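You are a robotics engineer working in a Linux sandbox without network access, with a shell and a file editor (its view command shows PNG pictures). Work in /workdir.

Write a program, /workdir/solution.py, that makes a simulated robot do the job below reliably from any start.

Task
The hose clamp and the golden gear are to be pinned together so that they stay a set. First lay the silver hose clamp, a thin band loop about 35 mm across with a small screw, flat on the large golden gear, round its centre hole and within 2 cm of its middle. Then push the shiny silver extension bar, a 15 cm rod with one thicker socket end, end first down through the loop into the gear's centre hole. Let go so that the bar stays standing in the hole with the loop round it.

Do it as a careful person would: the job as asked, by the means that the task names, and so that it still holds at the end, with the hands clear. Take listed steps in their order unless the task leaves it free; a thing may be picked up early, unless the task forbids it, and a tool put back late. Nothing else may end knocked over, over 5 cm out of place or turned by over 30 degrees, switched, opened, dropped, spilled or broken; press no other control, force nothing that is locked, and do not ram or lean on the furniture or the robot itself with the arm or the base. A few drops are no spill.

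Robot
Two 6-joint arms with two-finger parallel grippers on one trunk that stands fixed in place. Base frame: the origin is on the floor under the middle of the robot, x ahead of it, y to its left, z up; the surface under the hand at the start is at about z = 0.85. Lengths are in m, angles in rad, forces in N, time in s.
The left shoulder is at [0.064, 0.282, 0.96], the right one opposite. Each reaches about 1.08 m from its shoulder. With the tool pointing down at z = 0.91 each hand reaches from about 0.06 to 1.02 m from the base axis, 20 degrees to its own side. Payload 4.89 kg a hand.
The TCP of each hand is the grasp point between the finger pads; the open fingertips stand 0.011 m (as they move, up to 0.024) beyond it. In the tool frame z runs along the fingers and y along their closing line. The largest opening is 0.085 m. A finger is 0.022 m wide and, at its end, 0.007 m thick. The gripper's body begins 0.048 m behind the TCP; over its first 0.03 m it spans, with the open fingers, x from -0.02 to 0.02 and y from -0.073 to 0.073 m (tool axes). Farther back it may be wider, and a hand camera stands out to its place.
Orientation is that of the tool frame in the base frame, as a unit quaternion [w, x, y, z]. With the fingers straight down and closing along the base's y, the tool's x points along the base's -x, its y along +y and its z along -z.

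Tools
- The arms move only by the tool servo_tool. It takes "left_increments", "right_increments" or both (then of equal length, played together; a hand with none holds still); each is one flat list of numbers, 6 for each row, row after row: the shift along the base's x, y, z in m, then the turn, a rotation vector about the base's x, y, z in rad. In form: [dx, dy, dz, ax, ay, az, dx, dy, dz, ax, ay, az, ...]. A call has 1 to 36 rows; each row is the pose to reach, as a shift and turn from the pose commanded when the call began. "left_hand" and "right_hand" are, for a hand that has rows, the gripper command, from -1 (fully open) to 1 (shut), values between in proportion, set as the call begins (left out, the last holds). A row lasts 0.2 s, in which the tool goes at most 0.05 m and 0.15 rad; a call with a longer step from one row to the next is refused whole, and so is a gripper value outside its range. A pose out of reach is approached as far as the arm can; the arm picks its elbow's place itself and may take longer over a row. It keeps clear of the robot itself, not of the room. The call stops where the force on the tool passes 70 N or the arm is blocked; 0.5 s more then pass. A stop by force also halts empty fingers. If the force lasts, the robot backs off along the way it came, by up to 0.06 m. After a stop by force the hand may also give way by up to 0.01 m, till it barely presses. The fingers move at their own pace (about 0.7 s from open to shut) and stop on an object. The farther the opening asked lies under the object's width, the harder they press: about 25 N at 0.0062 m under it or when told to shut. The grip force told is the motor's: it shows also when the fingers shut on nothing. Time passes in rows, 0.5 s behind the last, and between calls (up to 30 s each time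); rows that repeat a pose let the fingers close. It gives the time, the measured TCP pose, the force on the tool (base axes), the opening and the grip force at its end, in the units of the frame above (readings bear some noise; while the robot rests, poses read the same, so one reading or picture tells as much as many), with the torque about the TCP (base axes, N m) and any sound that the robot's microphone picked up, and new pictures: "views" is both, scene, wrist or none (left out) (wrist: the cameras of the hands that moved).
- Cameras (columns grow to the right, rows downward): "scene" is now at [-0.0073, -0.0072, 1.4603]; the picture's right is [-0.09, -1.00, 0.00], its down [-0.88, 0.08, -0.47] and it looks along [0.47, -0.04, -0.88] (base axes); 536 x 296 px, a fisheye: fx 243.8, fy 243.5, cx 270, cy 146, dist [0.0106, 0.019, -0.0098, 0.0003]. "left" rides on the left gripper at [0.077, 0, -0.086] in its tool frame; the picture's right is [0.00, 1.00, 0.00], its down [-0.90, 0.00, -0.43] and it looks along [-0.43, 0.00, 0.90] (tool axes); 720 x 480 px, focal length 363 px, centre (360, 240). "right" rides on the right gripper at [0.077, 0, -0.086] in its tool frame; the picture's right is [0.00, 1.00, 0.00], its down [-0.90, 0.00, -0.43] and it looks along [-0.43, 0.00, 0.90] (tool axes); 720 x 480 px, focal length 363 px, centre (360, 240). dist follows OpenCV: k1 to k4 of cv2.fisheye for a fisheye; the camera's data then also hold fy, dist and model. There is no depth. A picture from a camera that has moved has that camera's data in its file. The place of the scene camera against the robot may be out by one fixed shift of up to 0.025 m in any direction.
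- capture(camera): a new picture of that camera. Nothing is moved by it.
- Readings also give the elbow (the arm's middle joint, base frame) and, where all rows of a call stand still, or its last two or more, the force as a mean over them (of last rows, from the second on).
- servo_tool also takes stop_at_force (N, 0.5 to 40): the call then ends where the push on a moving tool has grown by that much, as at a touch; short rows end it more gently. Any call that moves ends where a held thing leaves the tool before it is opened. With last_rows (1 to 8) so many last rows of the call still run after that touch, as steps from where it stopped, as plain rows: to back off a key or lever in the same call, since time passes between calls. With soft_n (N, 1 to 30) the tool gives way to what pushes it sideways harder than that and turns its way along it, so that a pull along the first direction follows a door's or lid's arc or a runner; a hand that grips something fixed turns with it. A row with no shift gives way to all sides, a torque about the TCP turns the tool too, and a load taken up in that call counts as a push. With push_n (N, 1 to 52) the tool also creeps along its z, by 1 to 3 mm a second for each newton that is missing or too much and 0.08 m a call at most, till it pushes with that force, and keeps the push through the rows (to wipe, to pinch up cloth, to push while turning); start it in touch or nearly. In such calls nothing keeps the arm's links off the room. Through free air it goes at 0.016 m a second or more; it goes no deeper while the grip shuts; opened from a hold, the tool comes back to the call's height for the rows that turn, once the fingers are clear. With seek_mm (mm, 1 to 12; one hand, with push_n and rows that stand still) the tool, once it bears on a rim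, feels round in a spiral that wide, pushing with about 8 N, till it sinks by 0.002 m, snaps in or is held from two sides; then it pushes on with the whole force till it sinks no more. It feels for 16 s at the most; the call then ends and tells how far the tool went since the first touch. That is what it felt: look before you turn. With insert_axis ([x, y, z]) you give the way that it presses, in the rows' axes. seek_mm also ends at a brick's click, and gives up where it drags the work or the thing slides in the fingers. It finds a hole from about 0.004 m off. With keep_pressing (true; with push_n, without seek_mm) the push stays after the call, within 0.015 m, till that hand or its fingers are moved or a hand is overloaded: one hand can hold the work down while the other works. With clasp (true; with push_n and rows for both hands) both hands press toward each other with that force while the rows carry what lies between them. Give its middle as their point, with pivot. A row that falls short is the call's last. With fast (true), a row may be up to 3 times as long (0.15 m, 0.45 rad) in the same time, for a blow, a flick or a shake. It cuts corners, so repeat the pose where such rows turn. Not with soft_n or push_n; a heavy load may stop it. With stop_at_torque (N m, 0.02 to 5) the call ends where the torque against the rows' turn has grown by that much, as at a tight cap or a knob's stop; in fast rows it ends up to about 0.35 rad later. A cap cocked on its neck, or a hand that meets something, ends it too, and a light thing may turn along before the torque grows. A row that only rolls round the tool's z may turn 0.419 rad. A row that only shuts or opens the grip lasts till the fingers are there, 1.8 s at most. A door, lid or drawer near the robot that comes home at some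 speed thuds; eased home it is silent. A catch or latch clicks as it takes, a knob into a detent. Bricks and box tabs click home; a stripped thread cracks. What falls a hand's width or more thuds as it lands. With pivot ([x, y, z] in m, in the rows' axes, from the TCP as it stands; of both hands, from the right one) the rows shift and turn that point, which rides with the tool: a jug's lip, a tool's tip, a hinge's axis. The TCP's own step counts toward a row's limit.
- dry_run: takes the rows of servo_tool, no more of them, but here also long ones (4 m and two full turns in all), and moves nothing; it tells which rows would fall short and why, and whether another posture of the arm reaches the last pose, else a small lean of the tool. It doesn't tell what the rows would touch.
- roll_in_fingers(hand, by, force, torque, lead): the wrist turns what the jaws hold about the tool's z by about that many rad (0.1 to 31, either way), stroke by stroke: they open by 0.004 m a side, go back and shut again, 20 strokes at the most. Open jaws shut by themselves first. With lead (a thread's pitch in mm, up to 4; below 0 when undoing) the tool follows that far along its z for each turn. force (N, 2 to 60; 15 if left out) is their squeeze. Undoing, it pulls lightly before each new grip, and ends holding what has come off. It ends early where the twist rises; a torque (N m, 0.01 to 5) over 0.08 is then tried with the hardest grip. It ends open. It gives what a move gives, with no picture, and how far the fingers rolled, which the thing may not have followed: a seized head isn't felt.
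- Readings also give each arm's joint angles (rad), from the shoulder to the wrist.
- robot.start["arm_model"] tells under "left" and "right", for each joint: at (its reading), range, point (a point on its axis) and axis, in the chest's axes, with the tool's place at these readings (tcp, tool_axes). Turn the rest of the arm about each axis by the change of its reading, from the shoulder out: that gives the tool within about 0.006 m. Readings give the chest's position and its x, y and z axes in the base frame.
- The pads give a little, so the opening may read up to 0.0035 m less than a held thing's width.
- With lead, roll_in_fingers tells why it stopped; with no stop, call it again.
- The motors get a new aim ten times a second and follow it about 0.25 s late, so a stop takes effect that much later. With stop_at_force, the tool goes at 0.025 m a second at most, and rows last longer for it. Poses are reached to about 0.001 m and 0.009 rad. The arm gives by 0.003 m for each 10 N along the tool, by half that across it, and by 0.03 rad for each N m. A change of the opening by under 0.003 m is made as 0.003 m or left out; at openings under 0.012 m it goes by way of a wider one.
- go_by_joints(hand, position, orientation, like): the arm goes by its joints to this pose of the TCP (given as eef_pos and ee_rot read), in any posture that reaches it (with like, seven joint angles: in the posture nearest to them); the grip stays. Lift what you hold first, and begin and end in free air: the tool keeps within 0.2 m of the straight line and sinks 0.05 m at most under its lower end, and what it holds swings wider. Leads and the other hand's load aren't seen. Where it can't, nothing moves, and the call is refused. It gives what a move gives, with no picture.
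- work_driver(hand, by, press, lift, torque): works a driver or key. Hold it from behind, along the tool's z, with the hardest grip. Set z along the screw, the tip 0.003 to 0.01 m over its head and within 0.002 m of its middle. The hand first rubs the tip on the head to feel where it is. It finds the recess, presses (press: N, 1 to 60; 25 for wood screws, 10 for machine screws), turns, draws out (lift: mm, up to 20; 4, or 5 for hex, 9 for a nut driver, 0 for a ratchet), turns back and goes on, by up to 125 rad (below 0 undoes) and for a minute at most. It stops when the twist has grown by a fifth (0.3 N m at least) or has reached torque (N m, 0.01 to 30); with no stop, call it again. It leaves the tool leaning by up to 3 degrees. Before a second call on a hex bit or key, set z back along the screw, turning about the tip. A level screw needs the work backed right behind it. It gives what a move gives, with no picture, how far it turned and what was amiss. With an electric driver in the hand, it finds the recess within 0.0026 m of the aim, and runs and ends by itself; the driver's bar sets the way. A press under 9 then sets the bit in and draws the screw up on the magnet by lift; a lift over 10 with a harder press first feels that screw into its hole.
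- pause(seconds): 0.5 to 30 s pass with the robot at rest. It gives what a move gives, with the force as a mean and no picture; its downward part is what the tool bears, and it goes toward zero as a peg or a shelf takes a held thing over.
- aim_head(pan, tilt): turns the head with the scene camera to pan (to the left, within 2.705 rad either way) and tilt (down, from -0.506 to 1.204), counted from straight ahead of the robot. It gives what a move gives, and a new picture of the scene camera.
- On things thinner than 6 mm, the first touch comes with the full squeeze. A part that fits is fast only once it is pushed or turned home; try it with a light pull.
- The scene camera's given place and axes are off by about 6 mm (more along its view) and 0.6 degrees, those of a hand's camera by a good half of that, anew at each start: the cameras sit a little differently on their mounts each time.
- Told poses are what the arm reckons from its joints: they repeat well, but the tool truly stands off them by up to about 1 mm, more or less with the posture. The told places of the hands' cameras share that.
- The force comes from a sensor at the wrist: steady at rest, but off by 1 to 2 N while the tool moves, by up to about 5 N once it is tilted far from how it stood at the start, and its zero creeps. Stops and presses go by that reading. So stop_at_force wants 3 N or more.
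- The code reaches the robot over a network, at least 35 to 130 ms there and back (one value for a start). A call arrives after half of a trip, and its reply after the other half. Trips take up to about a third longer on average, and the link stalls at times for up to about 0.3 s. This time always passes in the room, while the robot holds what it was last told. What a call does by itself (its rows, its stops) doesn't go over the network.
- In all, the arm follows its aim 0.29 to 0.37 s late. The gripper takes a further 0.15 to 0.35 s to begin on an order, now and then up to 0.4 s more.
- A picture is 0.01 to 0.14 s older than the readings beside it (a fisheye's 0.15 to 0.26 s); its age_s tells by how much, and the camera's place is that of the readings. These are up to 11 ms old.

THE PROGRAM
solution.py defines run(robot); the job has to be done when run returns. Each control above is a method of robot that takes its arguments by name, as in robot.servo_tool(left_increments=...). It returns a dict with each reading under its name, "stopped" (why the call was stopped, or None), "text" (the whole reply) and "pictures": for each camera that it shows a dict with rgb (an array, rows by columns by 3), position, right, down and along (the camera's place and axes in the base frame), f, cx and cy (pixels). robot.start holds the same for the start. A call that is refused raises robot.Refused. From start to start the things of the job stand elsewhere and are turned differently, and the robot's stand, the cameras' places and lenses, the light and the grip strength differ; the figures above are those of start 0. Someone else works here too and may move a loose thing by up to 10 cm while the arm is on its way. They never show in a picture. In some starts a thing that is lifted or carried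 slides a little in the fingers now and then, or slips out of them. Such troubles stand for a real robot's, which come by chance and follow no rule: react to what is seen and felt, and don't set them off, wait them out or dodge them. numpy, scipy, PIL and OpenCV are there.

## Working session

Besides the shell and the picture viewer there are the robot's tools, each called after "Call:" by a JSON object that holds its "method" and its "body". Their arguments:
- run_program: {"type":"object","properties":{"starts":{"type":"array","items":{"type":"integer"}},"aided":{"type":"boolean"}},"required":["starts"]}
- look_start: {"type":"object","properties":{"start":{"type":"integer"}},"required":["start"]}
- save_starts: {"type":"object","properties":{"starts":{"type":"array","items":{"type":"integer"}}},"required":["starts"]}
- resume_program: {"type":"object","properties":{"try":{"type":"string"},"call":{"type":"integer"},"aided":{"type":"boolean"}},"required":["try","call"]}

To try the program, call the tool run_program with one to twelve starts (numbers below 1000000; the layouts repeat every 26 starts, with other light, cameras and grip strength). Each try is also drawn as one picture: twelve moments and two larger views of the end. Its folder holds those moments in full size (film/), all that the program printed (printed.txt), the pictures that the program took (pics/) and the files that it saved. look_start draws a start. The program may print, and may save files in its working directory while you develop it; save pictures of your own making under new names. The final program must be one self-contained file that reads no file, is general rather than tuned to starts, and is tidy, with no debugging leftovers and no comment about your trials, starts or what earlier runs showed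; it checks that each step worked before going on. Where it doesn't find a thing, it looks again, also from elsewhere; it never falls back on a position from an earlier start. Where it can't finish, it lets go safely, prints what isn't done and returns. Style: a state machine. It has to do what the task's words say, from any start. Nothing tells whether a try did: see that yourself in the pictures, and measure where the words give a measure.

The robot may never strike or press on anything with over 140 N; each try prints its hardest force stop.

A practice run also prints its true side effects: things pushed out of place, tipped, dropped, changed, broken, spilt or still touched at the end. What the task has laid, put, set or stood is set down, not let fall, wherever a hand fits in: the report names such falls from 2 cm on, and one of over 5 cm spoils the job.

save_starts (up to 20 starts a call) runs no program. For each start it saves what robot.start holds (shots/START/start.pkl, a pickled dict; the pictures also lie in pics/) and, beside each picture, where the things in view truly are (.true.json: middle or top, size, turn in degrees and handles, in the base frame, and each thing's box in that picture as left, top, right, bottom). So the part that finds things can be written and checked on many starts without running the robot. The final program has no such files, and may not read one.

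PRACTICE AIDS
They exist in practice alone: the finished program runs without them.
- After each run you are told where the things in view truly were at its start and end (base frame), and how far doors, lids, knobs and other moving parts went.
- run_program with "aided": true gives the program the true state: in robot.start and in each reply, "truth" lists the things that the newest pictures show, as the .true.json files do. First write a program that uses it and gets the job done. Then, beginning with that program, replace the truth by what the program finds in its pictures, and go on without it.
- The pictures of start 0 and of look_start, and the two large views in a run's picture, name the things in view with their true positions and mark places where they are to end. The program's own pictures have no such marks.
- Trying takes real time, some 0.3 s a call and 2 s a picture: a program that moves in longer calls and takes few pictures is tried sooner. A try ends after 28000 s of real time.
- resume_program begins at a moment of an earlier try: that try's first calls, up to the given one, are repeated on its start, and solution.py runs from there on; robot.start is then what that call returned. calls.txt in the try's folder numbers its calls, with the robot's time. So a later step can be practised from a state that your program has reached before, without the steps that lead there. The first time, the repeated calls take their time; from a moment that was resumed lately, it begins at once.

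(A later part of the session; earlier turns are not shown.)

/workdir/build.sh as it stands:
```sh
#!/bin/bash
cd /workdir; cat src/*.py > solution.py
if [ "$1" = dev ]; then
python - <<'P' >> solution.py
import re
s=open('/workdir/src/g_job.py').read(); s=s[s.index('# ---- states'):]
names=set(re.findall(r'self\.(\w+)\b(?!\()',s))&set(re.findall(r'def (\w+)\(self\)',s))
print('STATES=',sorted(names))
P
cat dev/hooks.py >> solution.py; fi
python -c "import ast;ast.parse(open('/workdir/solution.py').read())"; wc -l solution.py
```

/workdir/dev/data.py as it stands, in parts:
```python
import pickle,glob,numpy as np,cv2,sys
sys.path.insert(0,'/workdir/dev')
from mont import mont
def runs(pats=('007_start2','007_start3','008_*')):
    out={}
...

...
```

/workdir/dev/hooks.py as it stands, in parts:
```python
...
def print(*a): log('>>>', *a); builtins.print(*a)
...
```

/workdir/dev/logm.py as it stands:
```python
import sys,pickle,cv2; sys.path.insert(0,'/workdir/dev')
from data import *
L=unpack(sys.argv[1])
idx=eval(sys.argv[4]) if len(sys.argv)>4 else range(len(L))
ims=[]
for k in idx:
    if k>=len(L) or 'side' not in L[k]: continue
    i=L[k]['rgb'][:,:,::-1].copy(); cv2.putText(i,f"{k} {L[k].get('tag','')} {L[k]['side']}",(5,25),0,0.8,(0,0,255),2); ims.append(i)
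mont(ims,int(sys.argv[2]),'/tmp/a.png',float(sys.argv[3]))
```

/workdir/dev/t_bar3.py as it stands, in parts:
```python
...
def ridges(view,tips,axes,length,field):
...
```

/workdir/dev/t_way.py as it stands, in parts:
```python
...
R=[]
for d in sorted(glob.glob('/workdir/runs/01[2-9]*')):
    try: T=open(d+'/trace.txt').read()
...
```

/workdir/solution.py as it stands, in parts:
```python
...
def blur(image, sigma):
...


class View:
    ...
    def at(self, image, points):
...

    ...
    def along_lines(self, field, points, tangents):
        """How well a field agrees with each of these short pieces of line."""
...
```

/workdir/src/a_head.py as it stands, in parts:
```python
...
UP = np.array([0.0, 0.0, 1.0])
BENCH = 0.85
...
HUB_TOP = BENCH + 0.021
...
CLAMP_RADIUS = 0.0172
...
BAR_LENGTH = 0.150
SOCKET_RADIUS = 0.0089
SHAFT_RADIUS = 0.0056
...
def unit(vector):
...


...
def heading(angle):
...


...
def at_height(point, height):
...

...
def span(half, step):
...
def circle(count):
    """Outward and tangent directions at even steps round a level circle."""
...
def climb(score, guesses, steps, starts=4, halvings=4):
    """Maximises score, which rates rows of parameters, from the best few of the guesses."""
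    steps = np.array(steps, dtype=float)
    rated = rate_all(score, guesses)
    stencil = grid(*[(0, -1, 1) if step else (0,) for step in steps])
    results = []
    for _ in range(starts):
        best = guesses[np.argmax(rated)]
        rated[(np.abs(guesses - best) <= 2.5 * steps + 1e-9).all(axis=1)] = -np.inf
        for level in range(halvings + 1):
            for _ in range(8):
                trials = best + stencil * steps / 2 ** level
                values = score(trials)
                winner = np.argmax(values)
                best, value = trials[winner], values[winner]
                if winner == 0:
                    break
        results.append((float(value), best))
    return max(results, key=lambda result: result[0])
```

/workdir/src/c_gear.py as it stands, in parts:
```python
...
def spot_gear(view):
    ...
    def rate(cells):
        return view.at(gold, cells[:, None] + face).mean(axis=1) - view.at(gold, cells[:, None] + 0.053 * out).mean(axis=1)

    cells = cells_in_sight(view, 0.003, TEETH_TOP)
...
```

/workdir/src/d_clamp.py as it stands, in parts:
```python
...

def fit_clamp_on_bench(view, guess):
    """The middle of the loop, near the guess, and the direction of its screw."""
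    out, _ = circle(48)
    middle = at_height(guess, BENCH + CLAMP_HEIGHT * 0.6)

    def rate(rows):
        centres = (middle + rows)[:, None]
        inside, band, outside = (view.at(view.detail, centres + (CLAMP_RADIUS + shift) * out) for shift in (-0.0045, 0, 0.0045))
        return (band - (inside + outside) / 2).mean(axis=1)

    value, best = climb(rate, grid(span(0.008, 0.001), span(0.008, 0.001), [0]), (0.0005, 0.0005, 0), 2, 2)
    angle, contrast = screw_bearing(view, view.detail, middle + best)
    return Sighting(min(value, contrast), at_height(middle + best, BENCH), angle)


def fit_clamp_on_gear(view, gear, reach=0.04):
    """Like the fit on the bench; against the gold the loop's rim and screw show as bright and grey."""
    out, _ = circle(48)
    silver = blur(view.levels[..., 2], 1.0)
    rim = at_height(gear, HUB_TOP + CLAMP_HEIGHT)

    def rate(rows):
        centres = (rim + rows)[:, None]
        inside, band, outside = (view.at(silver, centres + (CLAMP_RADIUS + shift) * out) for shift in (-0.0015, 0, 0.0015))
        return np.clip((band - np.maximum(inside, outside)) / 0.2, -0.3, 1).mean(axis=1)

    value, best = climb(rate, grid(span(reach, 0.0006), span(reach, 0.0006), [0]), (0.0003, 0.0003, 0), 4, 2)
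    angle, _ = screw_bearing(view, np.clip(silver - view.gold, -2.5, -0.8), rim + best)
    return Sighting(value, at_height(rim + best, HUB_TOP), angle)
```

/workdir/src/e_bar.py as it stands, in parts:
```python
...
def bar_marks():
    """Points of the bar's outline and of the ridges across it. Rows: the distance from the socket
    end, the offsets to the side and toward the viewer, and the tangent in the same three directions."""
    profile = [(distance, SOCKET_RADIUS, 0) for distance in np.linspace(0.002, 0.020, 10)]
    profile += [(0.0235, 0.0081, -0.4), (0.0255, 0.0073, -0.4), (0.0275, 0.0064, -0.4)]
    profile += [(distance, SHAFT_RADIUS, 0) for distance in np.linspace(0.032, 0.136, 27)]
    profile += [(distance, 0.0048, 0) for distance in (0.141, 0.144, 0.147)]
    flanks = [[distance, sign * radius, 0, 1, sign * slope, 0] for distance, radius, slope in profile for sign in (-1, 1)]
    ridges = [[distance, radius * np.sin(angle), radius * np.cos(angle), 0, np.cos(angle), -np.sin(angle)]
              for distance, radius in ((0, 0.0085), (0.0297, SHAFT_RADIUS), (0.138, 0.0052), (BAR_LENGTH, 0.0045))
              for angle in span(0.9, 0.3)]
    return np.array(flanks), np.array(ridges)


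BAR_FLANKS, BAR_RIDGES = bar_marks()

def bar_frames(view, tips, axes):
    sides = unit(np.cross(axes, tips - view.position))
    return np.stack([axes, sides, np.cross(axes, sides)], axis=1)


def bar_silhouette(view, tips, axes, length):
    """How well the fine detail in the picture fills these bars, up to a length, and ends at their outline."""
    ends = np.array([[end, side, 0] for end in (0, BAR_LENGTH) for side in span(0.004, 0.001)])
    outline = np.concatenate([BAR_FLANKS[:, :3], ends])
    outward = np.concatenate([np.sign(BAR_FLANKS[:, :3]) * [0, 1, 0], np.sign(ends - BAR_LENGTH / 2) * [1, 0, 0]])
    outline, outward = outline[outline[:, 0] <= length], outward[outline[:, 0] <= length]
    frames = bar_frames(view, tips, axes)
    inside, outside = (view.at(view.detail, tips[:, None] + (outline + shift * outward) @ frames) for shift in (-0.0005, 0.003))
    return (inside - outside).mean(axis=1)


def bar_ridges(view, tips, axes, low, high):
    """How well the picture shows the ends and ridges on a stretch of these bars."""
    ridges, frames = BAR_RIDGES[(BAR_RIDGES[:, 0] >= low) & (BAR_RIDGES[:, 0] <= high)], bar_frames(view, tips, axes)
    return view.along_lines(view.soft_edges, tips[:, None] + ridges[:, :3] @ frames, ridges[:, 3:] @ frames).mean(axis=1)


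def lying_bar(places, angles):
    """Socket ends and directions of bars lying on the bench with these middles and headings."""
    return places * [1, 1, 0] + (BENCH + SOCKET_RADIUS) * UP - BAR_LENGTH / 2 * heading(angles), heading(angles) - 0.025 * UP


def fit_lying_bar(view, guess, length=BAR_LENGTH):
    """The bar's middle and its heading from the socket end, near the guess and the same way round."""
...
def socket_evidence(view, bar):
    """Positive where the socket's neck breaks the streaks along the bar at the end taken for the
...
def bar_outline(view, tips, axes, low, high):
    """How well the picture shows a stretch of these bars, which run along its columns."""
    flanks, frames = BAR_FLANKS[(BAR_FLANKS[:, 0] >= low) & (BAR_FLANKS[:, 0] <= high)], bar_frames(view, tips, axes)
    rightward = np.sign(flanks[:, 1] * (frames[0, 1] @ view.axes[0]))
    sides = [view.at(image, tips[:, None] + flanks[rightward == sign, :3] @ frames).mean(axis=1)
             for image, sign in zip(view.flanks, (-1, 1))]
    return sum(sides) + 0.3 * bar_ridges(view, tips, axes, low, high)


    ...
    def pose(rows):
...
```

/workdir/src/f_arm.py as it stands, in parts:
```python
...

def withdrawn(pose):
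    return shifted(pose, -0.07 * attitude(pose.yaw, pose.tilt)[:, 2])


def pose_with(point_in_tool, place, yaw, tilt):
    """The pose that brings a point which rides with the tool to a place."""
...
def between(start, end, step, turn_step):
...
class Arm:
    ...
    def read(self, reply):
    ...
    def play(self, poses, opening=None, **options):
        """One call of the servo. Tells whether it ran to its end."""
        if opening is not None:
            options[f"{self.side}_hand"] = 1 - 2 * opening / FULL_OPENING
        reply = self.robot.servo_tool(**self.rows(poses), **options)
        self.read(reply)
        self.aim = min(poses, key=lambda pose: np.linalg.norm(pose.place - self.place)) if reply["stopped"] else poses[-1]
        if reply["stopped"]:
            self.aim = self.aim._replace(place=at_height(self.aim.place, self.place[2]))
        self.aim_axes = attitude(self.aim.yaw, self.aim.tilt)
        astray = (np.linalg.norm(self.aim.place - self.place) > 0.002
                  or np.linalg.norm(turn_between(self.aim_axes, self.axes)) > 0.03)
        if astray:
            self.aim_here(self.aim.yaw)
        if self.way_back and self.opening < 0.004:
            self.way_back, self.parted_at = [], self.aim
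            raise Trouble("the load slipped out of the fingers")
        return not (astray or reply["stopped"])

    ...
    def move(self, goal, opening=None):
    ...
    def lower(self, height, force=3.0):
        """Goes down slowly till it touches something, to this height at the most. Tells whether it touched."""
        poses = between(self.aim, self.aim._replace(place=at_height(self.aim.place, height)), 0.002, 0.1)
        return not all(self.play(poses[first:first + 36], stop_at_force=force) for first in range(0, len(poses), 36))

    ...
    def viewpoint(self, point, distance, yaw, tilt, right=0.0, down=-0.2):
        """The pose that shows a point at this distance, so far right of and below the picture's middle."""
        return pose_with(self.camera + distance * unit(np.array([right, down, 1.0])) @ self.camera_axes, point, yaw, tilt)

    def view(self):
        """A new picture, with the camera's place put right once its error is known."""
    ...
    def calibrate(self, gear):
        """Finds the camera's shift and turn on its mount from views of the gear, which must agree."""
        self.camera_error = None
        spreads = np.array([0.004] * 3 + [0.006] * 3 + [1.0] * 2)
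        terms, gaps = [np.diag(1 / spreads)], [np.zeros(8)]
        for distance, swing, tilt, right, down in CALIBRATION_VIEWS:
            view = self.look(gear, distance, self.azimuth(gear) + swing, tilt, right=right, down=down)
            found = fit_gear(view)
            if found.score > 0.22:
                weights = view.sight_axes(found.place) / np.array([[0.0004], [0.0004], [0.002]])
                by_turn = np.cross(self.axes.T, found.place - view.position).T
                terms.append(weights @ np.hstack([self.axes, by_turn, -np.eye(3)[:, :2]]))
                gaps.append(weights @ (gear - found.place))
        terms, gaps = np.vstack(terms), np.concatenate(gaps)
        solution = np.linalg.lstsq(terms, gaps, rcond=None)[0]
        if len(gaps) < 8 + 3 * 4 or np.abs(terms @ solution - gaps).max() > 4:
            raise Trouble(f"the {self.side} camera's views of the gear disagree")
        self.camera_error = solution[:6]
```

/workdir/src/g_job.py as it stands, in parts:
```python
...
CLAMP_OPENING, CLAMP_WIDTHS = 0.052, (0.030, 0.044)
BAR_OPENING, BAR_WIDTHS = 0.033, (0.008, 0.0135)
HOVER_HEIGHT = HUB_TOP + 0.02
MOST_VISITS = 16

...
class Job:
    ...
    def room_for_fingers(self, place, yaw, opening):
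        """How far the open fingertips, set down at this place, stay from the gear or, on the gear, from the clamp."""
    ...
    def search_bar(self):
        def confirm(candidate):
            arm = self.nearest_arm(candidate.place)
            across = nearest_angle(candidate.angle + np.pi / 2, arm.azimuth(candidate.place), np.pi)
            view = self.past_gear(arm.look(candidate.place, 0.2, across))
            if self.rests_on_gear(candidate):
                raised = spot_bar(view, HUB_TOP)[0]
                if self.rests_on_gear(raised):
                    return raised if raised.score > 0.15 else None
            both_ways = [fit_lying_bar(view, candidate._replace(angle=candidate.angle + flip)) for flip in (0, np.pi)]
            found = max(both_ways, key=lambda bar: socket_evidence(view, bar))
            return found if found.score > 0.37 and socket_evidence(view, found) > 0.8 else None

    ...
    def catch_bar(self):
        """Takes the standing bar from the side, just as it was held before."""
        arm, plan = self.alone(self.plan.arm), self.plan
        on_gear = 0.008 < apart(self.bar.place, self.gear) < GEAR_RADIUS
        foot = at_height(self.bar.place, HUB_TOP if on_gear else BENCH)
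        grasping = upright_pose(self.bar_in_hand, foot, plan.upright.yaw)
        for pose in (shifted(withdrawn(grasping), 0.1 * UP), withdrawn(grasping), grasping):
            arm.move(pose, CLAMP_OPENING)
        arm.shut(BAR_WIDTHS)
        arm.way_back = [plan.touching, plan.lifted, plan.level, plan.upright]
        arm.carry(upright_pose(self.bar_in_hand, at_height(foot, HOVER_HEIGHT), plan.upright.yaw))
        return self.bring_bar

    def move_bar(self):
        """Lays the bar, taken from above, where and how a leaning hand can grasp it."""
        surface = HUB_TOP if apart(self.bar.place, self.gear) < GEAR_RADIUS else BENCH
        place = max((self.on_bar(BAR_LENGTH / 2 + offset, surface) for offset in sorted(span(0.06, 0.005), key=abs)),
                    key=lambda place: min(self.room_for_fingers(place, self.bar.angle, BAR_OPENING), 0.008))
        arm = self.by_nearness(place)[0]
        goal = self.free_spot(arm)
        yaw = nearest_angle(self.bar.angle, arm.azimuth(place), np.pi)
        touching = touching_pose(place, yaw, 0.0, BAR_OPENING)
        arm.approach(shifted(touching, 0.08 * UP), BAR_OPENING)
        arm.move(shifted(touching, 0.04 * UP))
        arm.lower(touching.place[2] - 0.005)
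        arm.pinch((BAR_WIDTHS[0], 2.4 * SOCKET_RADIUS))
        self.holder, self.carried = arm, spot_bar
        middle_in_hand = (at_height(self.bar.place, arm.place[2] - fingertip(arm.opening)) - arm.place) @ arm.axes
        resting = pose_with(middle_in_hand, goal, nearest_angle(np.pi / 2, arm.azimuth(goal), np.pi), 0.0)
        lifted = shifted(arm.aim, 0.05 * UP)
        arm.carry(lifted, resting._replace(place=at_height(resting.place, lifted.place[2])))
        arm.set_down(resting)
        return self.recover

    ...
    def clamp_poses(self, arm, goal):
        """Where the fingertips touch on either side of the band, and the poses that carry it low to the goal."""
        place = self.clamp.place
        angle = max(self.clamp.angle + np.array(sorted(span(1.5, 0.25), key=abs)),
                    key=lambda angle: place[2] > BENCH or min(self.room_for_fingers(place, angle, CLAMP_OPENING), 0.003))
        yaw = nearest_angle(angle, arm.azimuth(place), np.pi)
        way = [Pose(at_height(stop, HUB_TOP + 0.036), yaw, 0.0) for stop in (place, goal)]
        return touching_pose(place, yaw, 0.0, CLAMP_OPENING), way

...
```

```bash
cd /workdir; python - <<'P'
def sub(p,a,b):
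    s=open(p).read(); assert a in s,(p,a); open(p,'w').write(s.replace(a,b))
g='src/g_job.py'
sub(g,'''            both_ways = [fit_lying_bar(view, candidate._replace(angle=candidate.angle + flip)) for flip in (0, np.pi)]
            found = max(both_ways, key=lambda bar: socket_evidence(view, bar))
            return found if found.score > 0.37 and''','''            both_ways = [fit_lying_bar(view, candidate._replace(angle=candidate.angle + flip)) for flip in (0, np.pi)]
            found = max(both_ways, key=lambda bar: bar.score)
            return found if found.score > 0.4 and''')
sub(g,'''        angle = max(self.clamp.angle + np.array(sorted(span(1.5, 0.25), key=abs)),
                    key=lambda angle: place[2] > BENCH or min(self.room_for_fingers(place, angle, CLAMP_OPENING), 0.003))
''','''        angles = self.clamp.angle + np.array(sorted(span(1.5 if place[2] == BENCH else 0, 0.25), key=abs))
        angle = max(angles, key=lambda angle: min(self.room_for_fingers(place, angle, CLAMP_OPENING), 0.003))
''')
sub(g,"arm.move(pose, CLAMP_OPENING)","arm.move(pose, CATCH_OPENING)")
sub(g,"HOVER_HEIGHT = HUB_TOP + 0.02\n","CATCH_OPENING = 0.052\nHOVER_HEIGHT = HUB_TOP + 0.02\n")
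sub('src/c_gear.py','''        return view.at(gold, cells[:, None] + face).mean(axis=1) - view.at(gold, cells[:, None] + 0.053 * out).mean(axis=1)
''','''        inside, outside = (view.at(gold, cells[:, None] + ring).mean(axis=1) for ring in (face, 0.053 * out))
        return inside - outside
''')
d='src/d_clamp.py'
sub(d,'''def fit_clamp_on_bench(view, guess):
    """The middle of the loop, near the guess, and the direction of its screw."""
    out, _ = circle(48)
''','''def across_band(view, image, centres, gap):
    """The image's values just inside, on and just outside the bands of loops with these middles."""
    out, _ = circle(48)
    return [view.at(image, centres[:, None] + (CLAMP_RADIUS + shift) * out) for shift in (-gap, 0, gap)]


def fit_clamp_on_bench(view, guess):
    """The middle of the loop, near the guess, and the direction of its screw."""
''')
sub(d,'''        centres = (middle + rows)[:, None]
        inside, band, outside = (view.at(view.detail, centres + (CLAMP_RADIUS + shift) * out) for shift in (-0.0045, 0, 0.0045))
''','''        inside, band, outside = across_band(view, view.detail, middle + rows, 0.0045)
''')
sub(d,'''    out, _ = circle(48)
    silver =''','''    silver =''')
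sub(d,'''        centres = (rim + rows)[:, None]
        inside, band, outside = (view.at(silver, centres + (CLAMP_RADIUS + shift) * out) for shift in (-0.0015, 0, 0.0015))
''','''        inside, band, outside = across_band(view, silver, rim + rows, 0.0015)
''')
e='src/e_bar.py'
sub(e,'''    flanks = [[distance, sign * radius, 0, 1, sign * slope, 0] for distance, radius, slope in profile for sign in (-1, 1)]
''','''    flanks = [[distance, sign * radius, 0] for distance, radius in profile for sign in (-1, 1)]
''')
sub(e,'''    """Points of the bar's outline and of the ridges across it. Rows: the distance from the socket
    end, the offsets to the side and toward the viewer, and the tangent in the same three directions."""
    profile = [(distance, SOCKET_RADIUS, 0) for distance in np.linspace(0.002, 0.020, 10)]
    profile += [(0.0235, 0.0081, -0.4), (0.0255, 0.0073, -0.4), (0.0275, 0.0064, -0.4)]
    profile += [(distance, SHAFT_RADIUS, 0) for distance in np.linspace(0.032, 0.136, 27)]
    profile += [(distance, 0.0048, 0) for distance in (0.141, 0.144, 0.147)]
''','''    """Points of the bar's outline and of the ridges across it. Rows: the distance from the socket end,
    the offsets to the side and toward the viewer and, for a ridge, its tangent in these three directions."""
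    profile = [(distance, SOCKET_RADIUS) for distance in np.linspace(0.002, 0.020, 10)]
    profile += [(0.0235, 0.0081), (0.0255, 0.0073), (0.0275, 0.0064)]
    profile += [(distance, SHAFT_RADIUS) for distance in np.linspace(0.032, 0.136, 27)]
    profile += [(distance, 0.0048) for distance in (0.141, 0.144, 0.147)]
''')
sub(e,'''def bar_frames(view, tips, axes):
    sides''','''def stretch_of(marks, low, high):
    return marks[(marks[:, 0] >= low) & (marks[:, 0] <= high)]


def bar_frames(view, tips, axes):
    """For each bar: its direction, and those to its side and toward the viewer."""
    sides''')
sub(e,'''    outline = np.concatenate([BAR_FLANKS[:, :3], ends])
    outward = np.concatenate([np.sign(BAR_FLANKS[:, :3]) * [0, 1, 0], np''','''    outline = np.concatenate([BAR_FLANKS, ends])
    outward = np.concatenate([np.sign(BAR_FLANKS) * [0, 1, 0], np''')
sub(e,'''    inside, outside = (view.at(view.detail, tips[:, None] + (outline + shift * outward) @ frames) for shift in (-0.0005, 0.003))
''','''    inside, outside = (view.at(view.detail, tips[:, None] + (outline + shift * outward) @ frames)
                       for shift in (-0.0005, 0.003))
''')
sub(e,'''    ridges, frames = BAR_RIDGES[(BAR_RIDGES[:, 0] >= low) & (BAR_RIDGES[:, 0] <= high)], bar_frames(view, tips, axes)
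    return view.along_lines(view.soft_edges, tips[:, None] + ridges[:, :3] @ frames, ridges[:, 3:] @ frames).mean(axis=1)
''','''    ridges, frames = stretch_of(BAR_RIDGES, low, high), bar_frames(view, tips, axes)
    points, tangents = tips[:, None] + ridges[:, :3] @ frames, ridges[:, 3:] @ frames
    return view.along_lines(view.soft_edges, points, tangents).mean(axis=1)
''')
sub(e,'''    return places * [1, 1, 0] + (BENCH + SOCKET_RADIUS) * UP - BAR_LENGTH / 2 * heading(angles), heading(angles) - 0.025 * UP
''','''    tips = places * [1, 1, 0] + (BENCH + SOCKET_RADIUS) * UP - BAR_LENGTH / 2 * heading(angles)
    return tips, heading(angles) - 0.025 * UP
''')
sub(e,'''    flanks, frames = BAR_FLANKS[(BAR_FLANKS[:, 0] >= low) & (BAR_FLANKS[:, 0] <= high)], bar_frames(view, tips, axes)
''','''    flanks, frames = stretch_of(BAR_FLANKS, low, high), bar_frames(view, tips, axes)
''')
sub(e,"flanks[rightward == sign, :3] @ frames","flanks[rightward == sign] @ frames")
f='src/f_arm.py'
sub(f,'''        self.aim = min(poses, key=lambda pose: np.linalg.norm(pose.place - self.place)) if reply["stopped"] else poses[-1]
        if reply["stopped"]:
            self.aim = self.aim._replace(place=at_height(self.aim.place, self.place[2]))
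''','''        self.aim = poses[-1]
        if reply["stopped"]:
            nearest = min(poses, key=lambda pose: np.linalg.norm(pose.place - self.place))
            self.aim = levelled(nearest, self.place[2])
''')
sub(f,'''def withdrawn(pose):''','''def levelled(pose, height):
    return pose._replace(place=at_height(pose.place, height))


def withdrawn(pose):''')
sub(f,"between(self.aim, self.aim._replace(place=at_height(self.aim.place, height)), 0.002, 0.1)","between(self.aim, levelled(self.aim, height), 0.002, 0.1)")
sub(f,'''        return pose_with(self.camera + distance * unit(np.array([right, down, 1.0])) @ self.camera_axes, point, yaw, tilt)
''','''        sight = unit(np.array([right, down, 1.0])) @ self.camera_axes
        return pose_with(self.camera + distance * sight, point, yaw, tilt)
''')
sub(g,"resting._replace(place=at_height(resting.place, lifted.place[2]))","levelled(resting, lifted.place[2])")
sub('src/a_head.py',"    return max(results, key=lambda result: result[0])\n\n","    return max(results, key=lambda result: result[0])\n")
P
./build.sh; awk 'length>120{print FILENAME":"FNR": "length}' src/*.py; python -m pyflakes solution.py 2>&1 | head; python -m pycodestyle --max-line-length=120 solution.py 2>&1 | head; grep -n -B3 -A1 "^# -----" solution.py | head -30
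```

```text
1187 solution.py
python3.13: No module named pyflakes
python3.13: No module named pycodestyle
28-GRIP_DISTANCE = 0.065
29-
30-
31:# ---------------------------------------------------------------- geometry
32-
--
103-    return max(results, key=lambda result: result[0])
104-
105-
106:# ---------------------------------------------------------------- pictures
107-
--
235-    return best_apart([Sighting(float(scores[k]), places[k], angle) for k in np.argsort(-scores)[:300]], 3)
236-
237-
238:# ---------------------------------------------------------------- the gear
239-
--
321-    return match_gear(view, place, grid(shifts, shifts, span(0.003, 0.003), angle + span(0.015, 0.015)))
322-
323-
324:# ---------------------------------------------------------------- the clamp
325-
--
378-    return Sighting(value, at_height(rim + best, HUB_TOP), angle)
379-
380-
381:# ---------------------------------------------------------------- the bar
382-
--
```

```bash
cd /workdir; grep -B8 -A1 "fit_gear (0.08" runs/015_start21/trace.txt | grep -vE '^(chest|head)' | cut -c1-200; k=$(grep -B1 "fit_gear (0.08" runs/015_start21/trace.txt | head -1 | awk '{print $2}'); python dev/logm.py runs/015_start21/log.pkl 3 0.55 "range(3,14)"; for f in runs/01[1-5]*/trace.txt; do awk -v f=$f '/^== /{s=$2} s=="calibrate" && /fit_gear/{gsub(/\(/,"",$2); if ($2+0<0.3) print f,$2}' $f; done
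```

```text
   pic 11 left [('gear', [0.609, -0.274, 0.86], -177.0, 0), ('bar', [0.669, -0.173, 0.859], 158.0, 0)]
      spot_gear [(0.94 [ 0.606 -0.277  0.869] 0) (0.46 [ 0.621 -0.292  0.869] 0) (0.38 [ 0.588 -0.265  0.869] 0)]
      fit_gear (0.50 [ 0.6096 -0.2743  0.8701] 3)
   l 14 [ 0.5798 -0.2362  0.9552] -0.90 0.50 err [-0.3  0.7 -0. ] open 0.0852 F [-0.3, -0.8, -1.1]   
   pic 12 left [('gear', [0.609, -0.274, 0.86], -177.0, 0), ('bar', [0.669, -0.173, 0.859], 158.0, 0)]
      spot_gear [(0.99 [ 0.609 -0.271  0.869] 0) (0.41 [ 0.624 -0.256  0.869] 0) (0.40 [ 0.588 -0.268  0.869] 0)]
      fit_gear (0.08 [ 0.6135 -0.2609  0.8771] 36)
   calibrated left [-0.  -0.6  0.3  1.2 -1.3  0.3]
runs/011_start17/trace.txt 0.14
runs/015_start21/trace.txt 0.08
```

View /tmp/a.png

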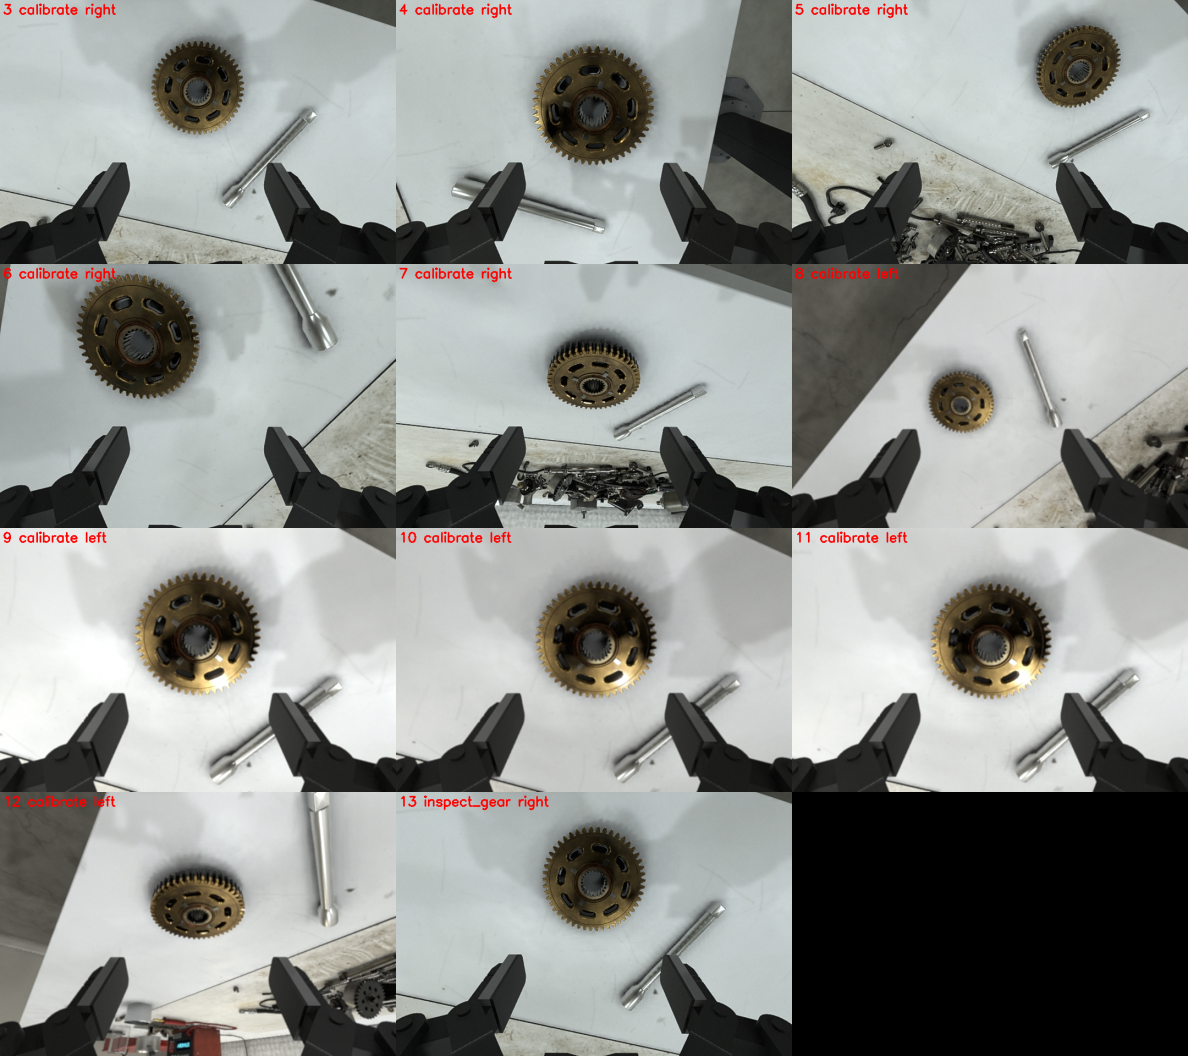

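```bash
cd /workdir; python - <<'P'
def sub(p,a,b):
    s=open(p).read(); assert a in s,(p,a); open(p,'w').write(s.replace(a,b))
f='src/f_arm.py'
sub(f,'''        terms, gaps = np.vstack(terms), np.concatenate(gaps)
        solution = np.linalg.lstsq(terms, gaps, rcond=None)[0]
        if len(gaps) < 8 + 3 * 4 or np.abs(terms @ solution - gaps).max() > 4:
''','''        good_views = len(gaps) - 1
        terms, gaps = np.vstack(terms), np.concatenate(gaps)
        solution = np.linalg.lstsq(terms, gaps, rcond=None)[0]
        if good_views < 3 or np.abs(terms @ solution - gaps).max() > 4:
''')
sub('src/g_job.py',"MOST_VISITS = 16","MOST_VISITS = 20")
P
./build.sh; python - <<'P'
import ast,re
s=open('/workdir/solution.py').read(); t=ast.parse(s)
names=[n.name for n in ast.walk(t) if isinstance(n,(ast.FunctionDef,ast.ClassDef))]+[x.id for n in t.body if isinstance(n,ast.Assign) for tg in n.targets for x in ast.walk(tg) if isinstance(x,ast.Name)]
print('unused',[n for n in set(names) if len(re.findall(r'\b'+n+r'\b',s))<2])
P
sed -n '/^# -* the job/,/helpers: the bar/p' solution.py | head -80 >/dev/null
```

```text
1188 solution.py
unused []
```

Call:
{"method": "run_program", "body": {"starts": [104,131,158,185,212,239,266,293,320,347,374,401]}}

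```text
start 104: the program ran to its end; ended at 165 s after 94 calls; force stops 0; side effects: none; picture: runs/016_start104/film.png
truly, at the start (base frame, m): 35 mm hose clamp middle [0.568, -0.075, 0.854], turned -85.0 degrees; golden primary gear middle [0.545, 0.067, 0.86], turned 151.0 degrees; extension bar middle [0.656, 0.009, 0.859], turned -89.0 degrees
truly, at the end (base frame, m): 35 mm hose clamp middle [0.548, 0.063, 0.875], turned -77.0 degrees; golden primary gear middle [0.545, 0.067, 0.86], turned 151.0 degrees; extension bar middle [0.544, 0.068, 0.925], turned 144.0 degrees
truly, parts that move: oil pump gear turns from 0 (shut) to 360 (open) degrees: -0 at the start, -0 to -0 on the way, -0 at the end
Done: the bar stands in the gear's hole with the clamp round it.

start 131: the program ran to its end; ended at 270 s after 160 calls; force stops 0; side effects: none; picture: runs/016_start131/film.png
truly, at the start (base frame, m): 35 mm hose clamp middle [0.694, 0.168, 0.854], turned 168.0 degrees; golden primary gear middle [0.614, -0.081, 0.86], turned 15.0 degrees; extension bar middle [0.595, -0.43, 0.859], turned 119.0 degrees; brass cable eye middle [0.954, 0.098, 0.87], turned 107.0 degrees; black wire connector middle [0.903, -0.057, 0.858], turned -141.0 degrees; thin black lead middle [0.958, 0.114, 0.857]; M10 x 105 head bolt middle [0.904, -0.076, 0.86], turned -129.0 degrees
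truly, at the end (base frame, m): 35 mm hose clamp middle [0.611, -0.082, 0.875], turned -179.0 degrees; golden primary gear middle [0.614, -0.081, 0.86], turned 15.0 degrees; extension bar middle [0.615, -0.08, 0.925], turned 31.0 degrees
truly, parts that move: oil pump gear turns from 0 (shut) to 360 (open) degrees: -0 at the start, -0 to -0 on the way, -0 at the end
take_bar: the fingers did not shut on the right width
turn_bar: the load slipped out of the fingers
turn_bar: the load slipped out of the fingers
Done: the bar stands in the gear's hole with the clamp round it.

start 158: the program ran to its end; ended at 203 s after 124 calls; force stops 0; side effects: none; picture: runs/016_start158/film.png
truly, at the start (base frame, m): 35 mm hose clamp middle [0.754, 0.026, 0.854], turned -70.0 degrees; golden primary gear middle [0.645, 0.19, 0.86], turned 177.0 degrees; extension bar middle [0.656, 0.008, 0.859], turned -123.0 degrees
truly, at the end (base frame, m): 35 mm hose clamp middle [0.647, 0.188, 0.875], turned -71.0 degrees; golden primary gear middle [0.645, 0.19, 0.86], turned 177.0 degrees; extension bar middle [0.645, 0.191, 0.925], turned 64.0 degrees
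truly, parts that move: oil pump gear turns from 0 (shut) to 360 (open) degrees: -0 at the start, -0 to -0 on the way, -0 at the end
take_bar: the fingers did not shut on the right width
Done: the bar stands in the gear's hole with the clamp round it.

start 185: the program ran to its end; ended at 180 s after 95 calls; force stops 0; side effects: none; picture: runs/016_start185/film.png
truly, at the start (base frame, m): 35 mm hose clamp middle [0.793, 0.178, 0.854], turned -75.0 degrees; golden primary gear middle [0.607, -0.15, 0.86], turned 139.0 degrees; extension bar middle [0.665, -0.047, 0.859], turned -172.0 degrees
truly, at the end (base frame, m): 35 mm hose clamp middle [0.607, -0.154, 0.875], turned -76.0 degrees; golden primary gear middle [0.607, -0.15, 0.86], turned 139.0 degrees; extension bar middle [0.605, -0.15, 0.925], turned -154.0 degrees
truly, parts that move: oil pump gear turns from 0 (shut) to 360 (open) degrees: -0 at the start, -0 to -0 on the way, -0 at the end
Done: the bar stands in the gear's hole with the clamp round it.

start 212: the program ran to its end; ended at 157 s after 92 calls; force stops 0; side effects: none; picture: runs/016_start212/film.png
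truly, at the start (base frame, m): 35 mm hose clamp middle [0.654, 0.294, 0.854], turned -7.0 degrees; golden primary gear middle [0.603, 0.064, 0.86], turned 66.0 degrees; extension bar middle [0.608, -0.196, 0.859], turned 161.0 degrees; M6 x 25 flange bolt middle [0.896, -0.338, 0.857], turned 147.0 degrees
truly, at the end (base frame, m): 35 mm hose clamp middle [0.606, 0.065, 0.875], turned -7.0 degrees; golden primary gear middle [0.603, 0.064, 0.86], turned 66.0 degrees; extension bar middle [0.602, 0.063, 0.925], turned -124.0 degrees
truly, parts that move: oil pump gear turns from 0 (shut) to 360 (open) degrees: -0 at the start, -0 to -0 on the way, -0 at the end
Done: the bar stands in the gear's hole with the clamp round it.

start 239: the program ran to its end; ended at 251 s after 137 calls; force stops 0; side effects: none; picture: runs/016_start239/film.png
truly, at the start (base frame, m): 35 mm hose clamp middle [0.678, 0.34, 0.854], turned 33.0 degrees; golden primary gear middle [0.546, 0.066, 0.86], turned 179.0 degrees; extension bar middle [0.616, -0.144, 0.859], turned -94.0 degrees
truly, at the end (base frame, m): 35 mm hose clamp middle [0.547, 0.067, 0.875], turned 33.0 degrees; golden primary gear middle [0.546, 0.066, 0.86], turned 179.0 degrees; extension bar middle [0.544, 0.065, 0.925], turned -139.0 degrees; steel oil cup middle [0.75, -0.66, 0.873], turned -90.0 degrees
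truly, parts that move: oil pump gear turns from 0 (shut) to 360 (open) degrees: -0 at the start, -0 to -0 on the way, -0 at the end
turn_bar: the load slipped out of the fingers
take_bar: the fingers did not shut on the right width
Done: the bar stands in the gear's hole with the clamp round it.

start 266: the program ran to its end; ended at 257 s after 140 calls; force stops 0; side effects: none; picture: runs/016_start266/film.png
truly, at the start (base frame, m): 35 mm hose clamp middle [0.692, 0.283, 0.854], turned 64.0 degrees; golden primary gear middle [0.52, 0.153, 0.86], turned 35.0 degrees; extension bar middle [0.611, -0.135, 0.859], turned -43.0 degrees
truly, at the end (base frame, m): 35 mm hose clamp middle [0.522, 0.154, 0.875], turned 74.0 degrees; golden primary gear middle [0.52, 0.153, 0.86], turned 35.0 degrees; extension bar middle [0.52, 0.155, 0.925], turned 138.0 degrees; steel oil cup middle [0.7, -0.61, 0.873], turned -90.0 degrees
truly, parts that move: oil pump gear turns from 0 (shut) to 360 (open) degrees: -0 at the start, -0 to -0 on the way, -0 at the end
take_bar: the load slipped out of the fingers
take_bar: the load slipped out of the fingers
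Done: the bar stands in the gear's hole with the clamp round it.

start 293: the program ran to its end; ended at 175 s after 95 calls; force stops 0; side effects: none; picture: runs/016_start293/film.png
truly, at the start (base frame, m): 35 mm hose clamp middle [0.567, 0.208, 0.854], turned -158.0 degrees; golden primary gear middle [0.677, -0.033, 0.86], turned 6.0 degrees; extension bar middle [0.668, -0.39, 0.859], turned -144.0 degrees; black wire connector middle [0.903, -0.007, 0.858], turned -141.0 degrees; M10 x 105 head bolt middle [0.904, -0.026, 0.86], turned -129.0 degrees; brass cable eye middle [0.954, 0.148, 0.87], turned 107.0 degrees; thin black lead middle [0.958, 0.164, 0.857]; thin signal wire middle [0.956, 0.019, 0.869]
truly, at the end (base frame, m): 35 mm hose clamp middle [0.673, -0.035, 0.875], turned -158.0 degrees; golden primary gear middle [0.677, -0.033, 0.86], turned 6.0 degrees; extension bar middle [0.676, -0.034, 0.925], turned -130.0 degrees; steel oil cup middle [0.75, -0.66, 0.873], turned -90.0 degrees
truly, parts that move: oil pump gear turns from 0 (shut) to 360 (open) degrees: -0 at the start, -0 to -0 on the way, -0 at the end
Done: the bar stands in the gear's hole with the clamp round it.

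start 320: the program ran to its end; ended at 166 s after 94 calls; force stops 0; side effects: none; picture: runs/016_start320/film.png
truly, at the start (base frame, m): 35 mm hose clamp middle [0.673, 0.268, 0.854], turned 120.0 degrees; golden primary gear middle [0.598, -0.103, 0.86], turned -146.0 degrees; extension bar middle [0.65, -0.287, 0.859], turned 14.0 degrees
truly, at the end (base frame, m): 35 mm hose clamp middle [0.597, -0.1, 0.875], turned 120.0 degrees; golden primary gear middle [0.598, -0.103, 0.86], turned -146.0 degrees; extension bar middle [0.597, -0.104, 0.925], turned -138.0 degrees
truly, parts that move: oil pump gear turns from 0 (shut) to 360 (open) degrees: -0 at the start, -0 to -0 on the way, -0 at the end
Done: the bar stands in the gear's hole with the clamp round it.

start 347: the program ran to its end; ended at 206 s after 112 calls; force stops 0; side effects: none; picture: runs/016_start347/film.png
truly, at the start (base frame, m): 35 mm hose clamp middle [0.745, -0.018, 0.854], turned -96.0 degrees; golden primary gear middle [0.633, -0.174, 0.86], turned 163.0 degrees; extension bar middle [0.769, -0.139, 0.859], turned 118.0 degrees
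truly, at the end (base frame, m): 35 mm hose clamp middle [0.634, -0.179, 0.875], turned -96.0 degrees; golden primary gear middle [0.633, -0.174, 0.86], turned 163.0 degrees; extension bar middle [0.634, -0.176, 0.925], turned -54.0 degrees
truly, parts that move: oil pump gear turns from 0 (shut) to 360 (open) degrees: -0 at the start, -0 to -0 on the way, -0 at the end
take_bar: the fingers did not shut on the right width
Done: the bar stands in the gear's hole with the clamp round it.

start 374: the program ran to its end; ended at 169 s after 94 calls; force stops 0; side effects: none; picture: runs/016_start374/film.png
truly, at the start (base frame, m): 35 mm hose clamp middle [0.673, 0.392, 0.854], turned 98.0 degrees; golden primary gear middle [0.593, -0.023, 0.86], turned 42.0 degrees; extension bar middle [0.536, -0.24, 0.859], turned 56.0 degrees
truly, at the end (base frame, m): 35 mm hose clamp middle [0.591, -0.02, 0.875], turned 99.0 degrees; golden primary gear middle [0.593, -0.023, 0.86], turned 42.0 degrees; extension bar middle [0.592, -0.025, 0.925], turned -129.0 degrees; steel oil cup middle [0.75, -0.66, 0.873], turned -90.0 degrees
truly, parts that move: oil pump gear turns from 0 (shut) to 360 (open) degrees: -0 at the start, -0 to -0 on the way, -0 at the end
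Done: the bar stands in the gear's hole with the clamp round it.

start 401: the program ran to its end; ended at 159 s after 92 calls; force stops 0; side effects: none; picture: runs/016_start401/film.png
truly, at the start (base frame, m): 35 mm hose clamp middle [0.727, 0.4, 0.854], turned 9.0 degrees; golden primary gear middle [0.583, 0.192, 0.86], turned 54.0 degrees; extension bar middle [0.644, -0.202, 0.859], turned 118.0 degrees
truly, at the end (base frame, m): 35 mm hose clamp middle [0.585, 0.191, 0.875], turned 10.0 degrees; golden primary gear middle [0.583, 0.192, 0.86], turned 54.0 degrees; extension bar middle [0.582, 0.191, 0.925], turned -128.0 degrees; steel oil cup middle [0.75, -0.61, 0.873], turned -90.0 degrees
truly, parts that move: oil pump gear turns from 0 (shut) to 360 (open) degrees: -0 at the start, -0 to -0 on the way, -0 at the end
Done: the bar stands in the gear's hole with the clamp round it.
```

```bash
cd /workdir; cp solution.py dev/solution_016.py; cat > dev/ends.py <<'P'
import glob,sys,cv2,numpy as np
ims=[]
for d in sorted(glob.glob('/workdir/runs/'+sys.argv[1]),key=lambda d:int(d.split('start')[-1])):
    P=sorted(glob.glob(d+'/pics/*.png')); 
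    two=[cv2.imread(p) for p in P[-2:]]
    def gold(i): 
        f=i.astype(int); return ((f[...,2]-f[...,0]>0.35*f[...,2])&(f[...,2]>40))
    i=max(two,key=lambda i:gold(i).sum()); 
    m=cv2.blur(gold(i).astype(np.float32),(101,61)); y,x=np.unravel_index(m.argmax(),m.shape)
    x=int(np.clip(x,140,580)); y=int(np.clip(y,140,340)); c=i[y-140:y+140,x-140:x+140].copy()
    cv2.putText(c,d.split('start')[-1],(5,22),0,0.7,(0,0,255),2); ims.append(c)
while len(ims)%4: ims.append(0*ims[0])
cv2.imwrite('/tmp/a.png',np.vstack([np.hstack(ims[k:k+4]) for k in range(0,len(ims),4)]))
P
python dev/ends.py '016*'
```

```text
(no output)
```

View /tmp/a.png

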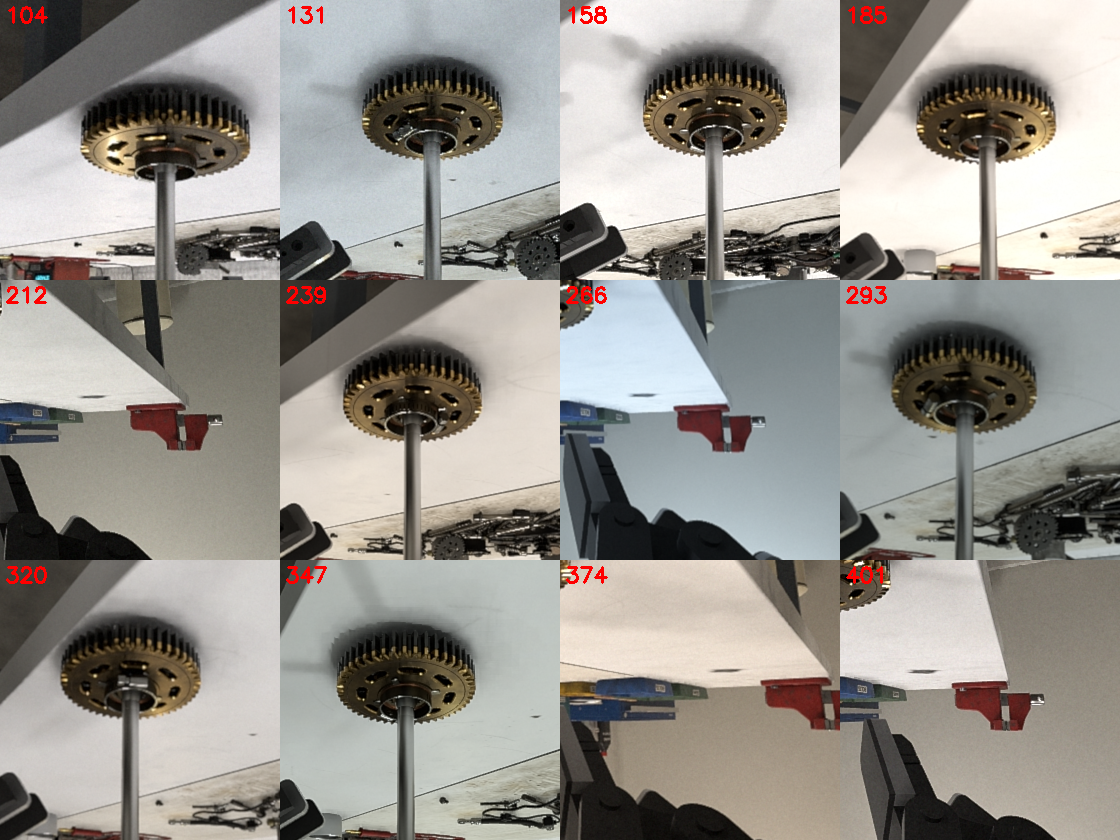

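```bash
cd /workdir; sed -i 's/&(f\[...,2\]>40))/\&(f[...,2]>40)\&(f[...,1]>0.62*f[...,2]))/; s/c=i\[y-140:y+140,x-140:x+140\].copy()/c=i[y-140:y+140,x-140:x+140][::-1,::-1].copy()/' dev/ends.py; python dev/ends.py '016*'
```

```text
(no output)
```

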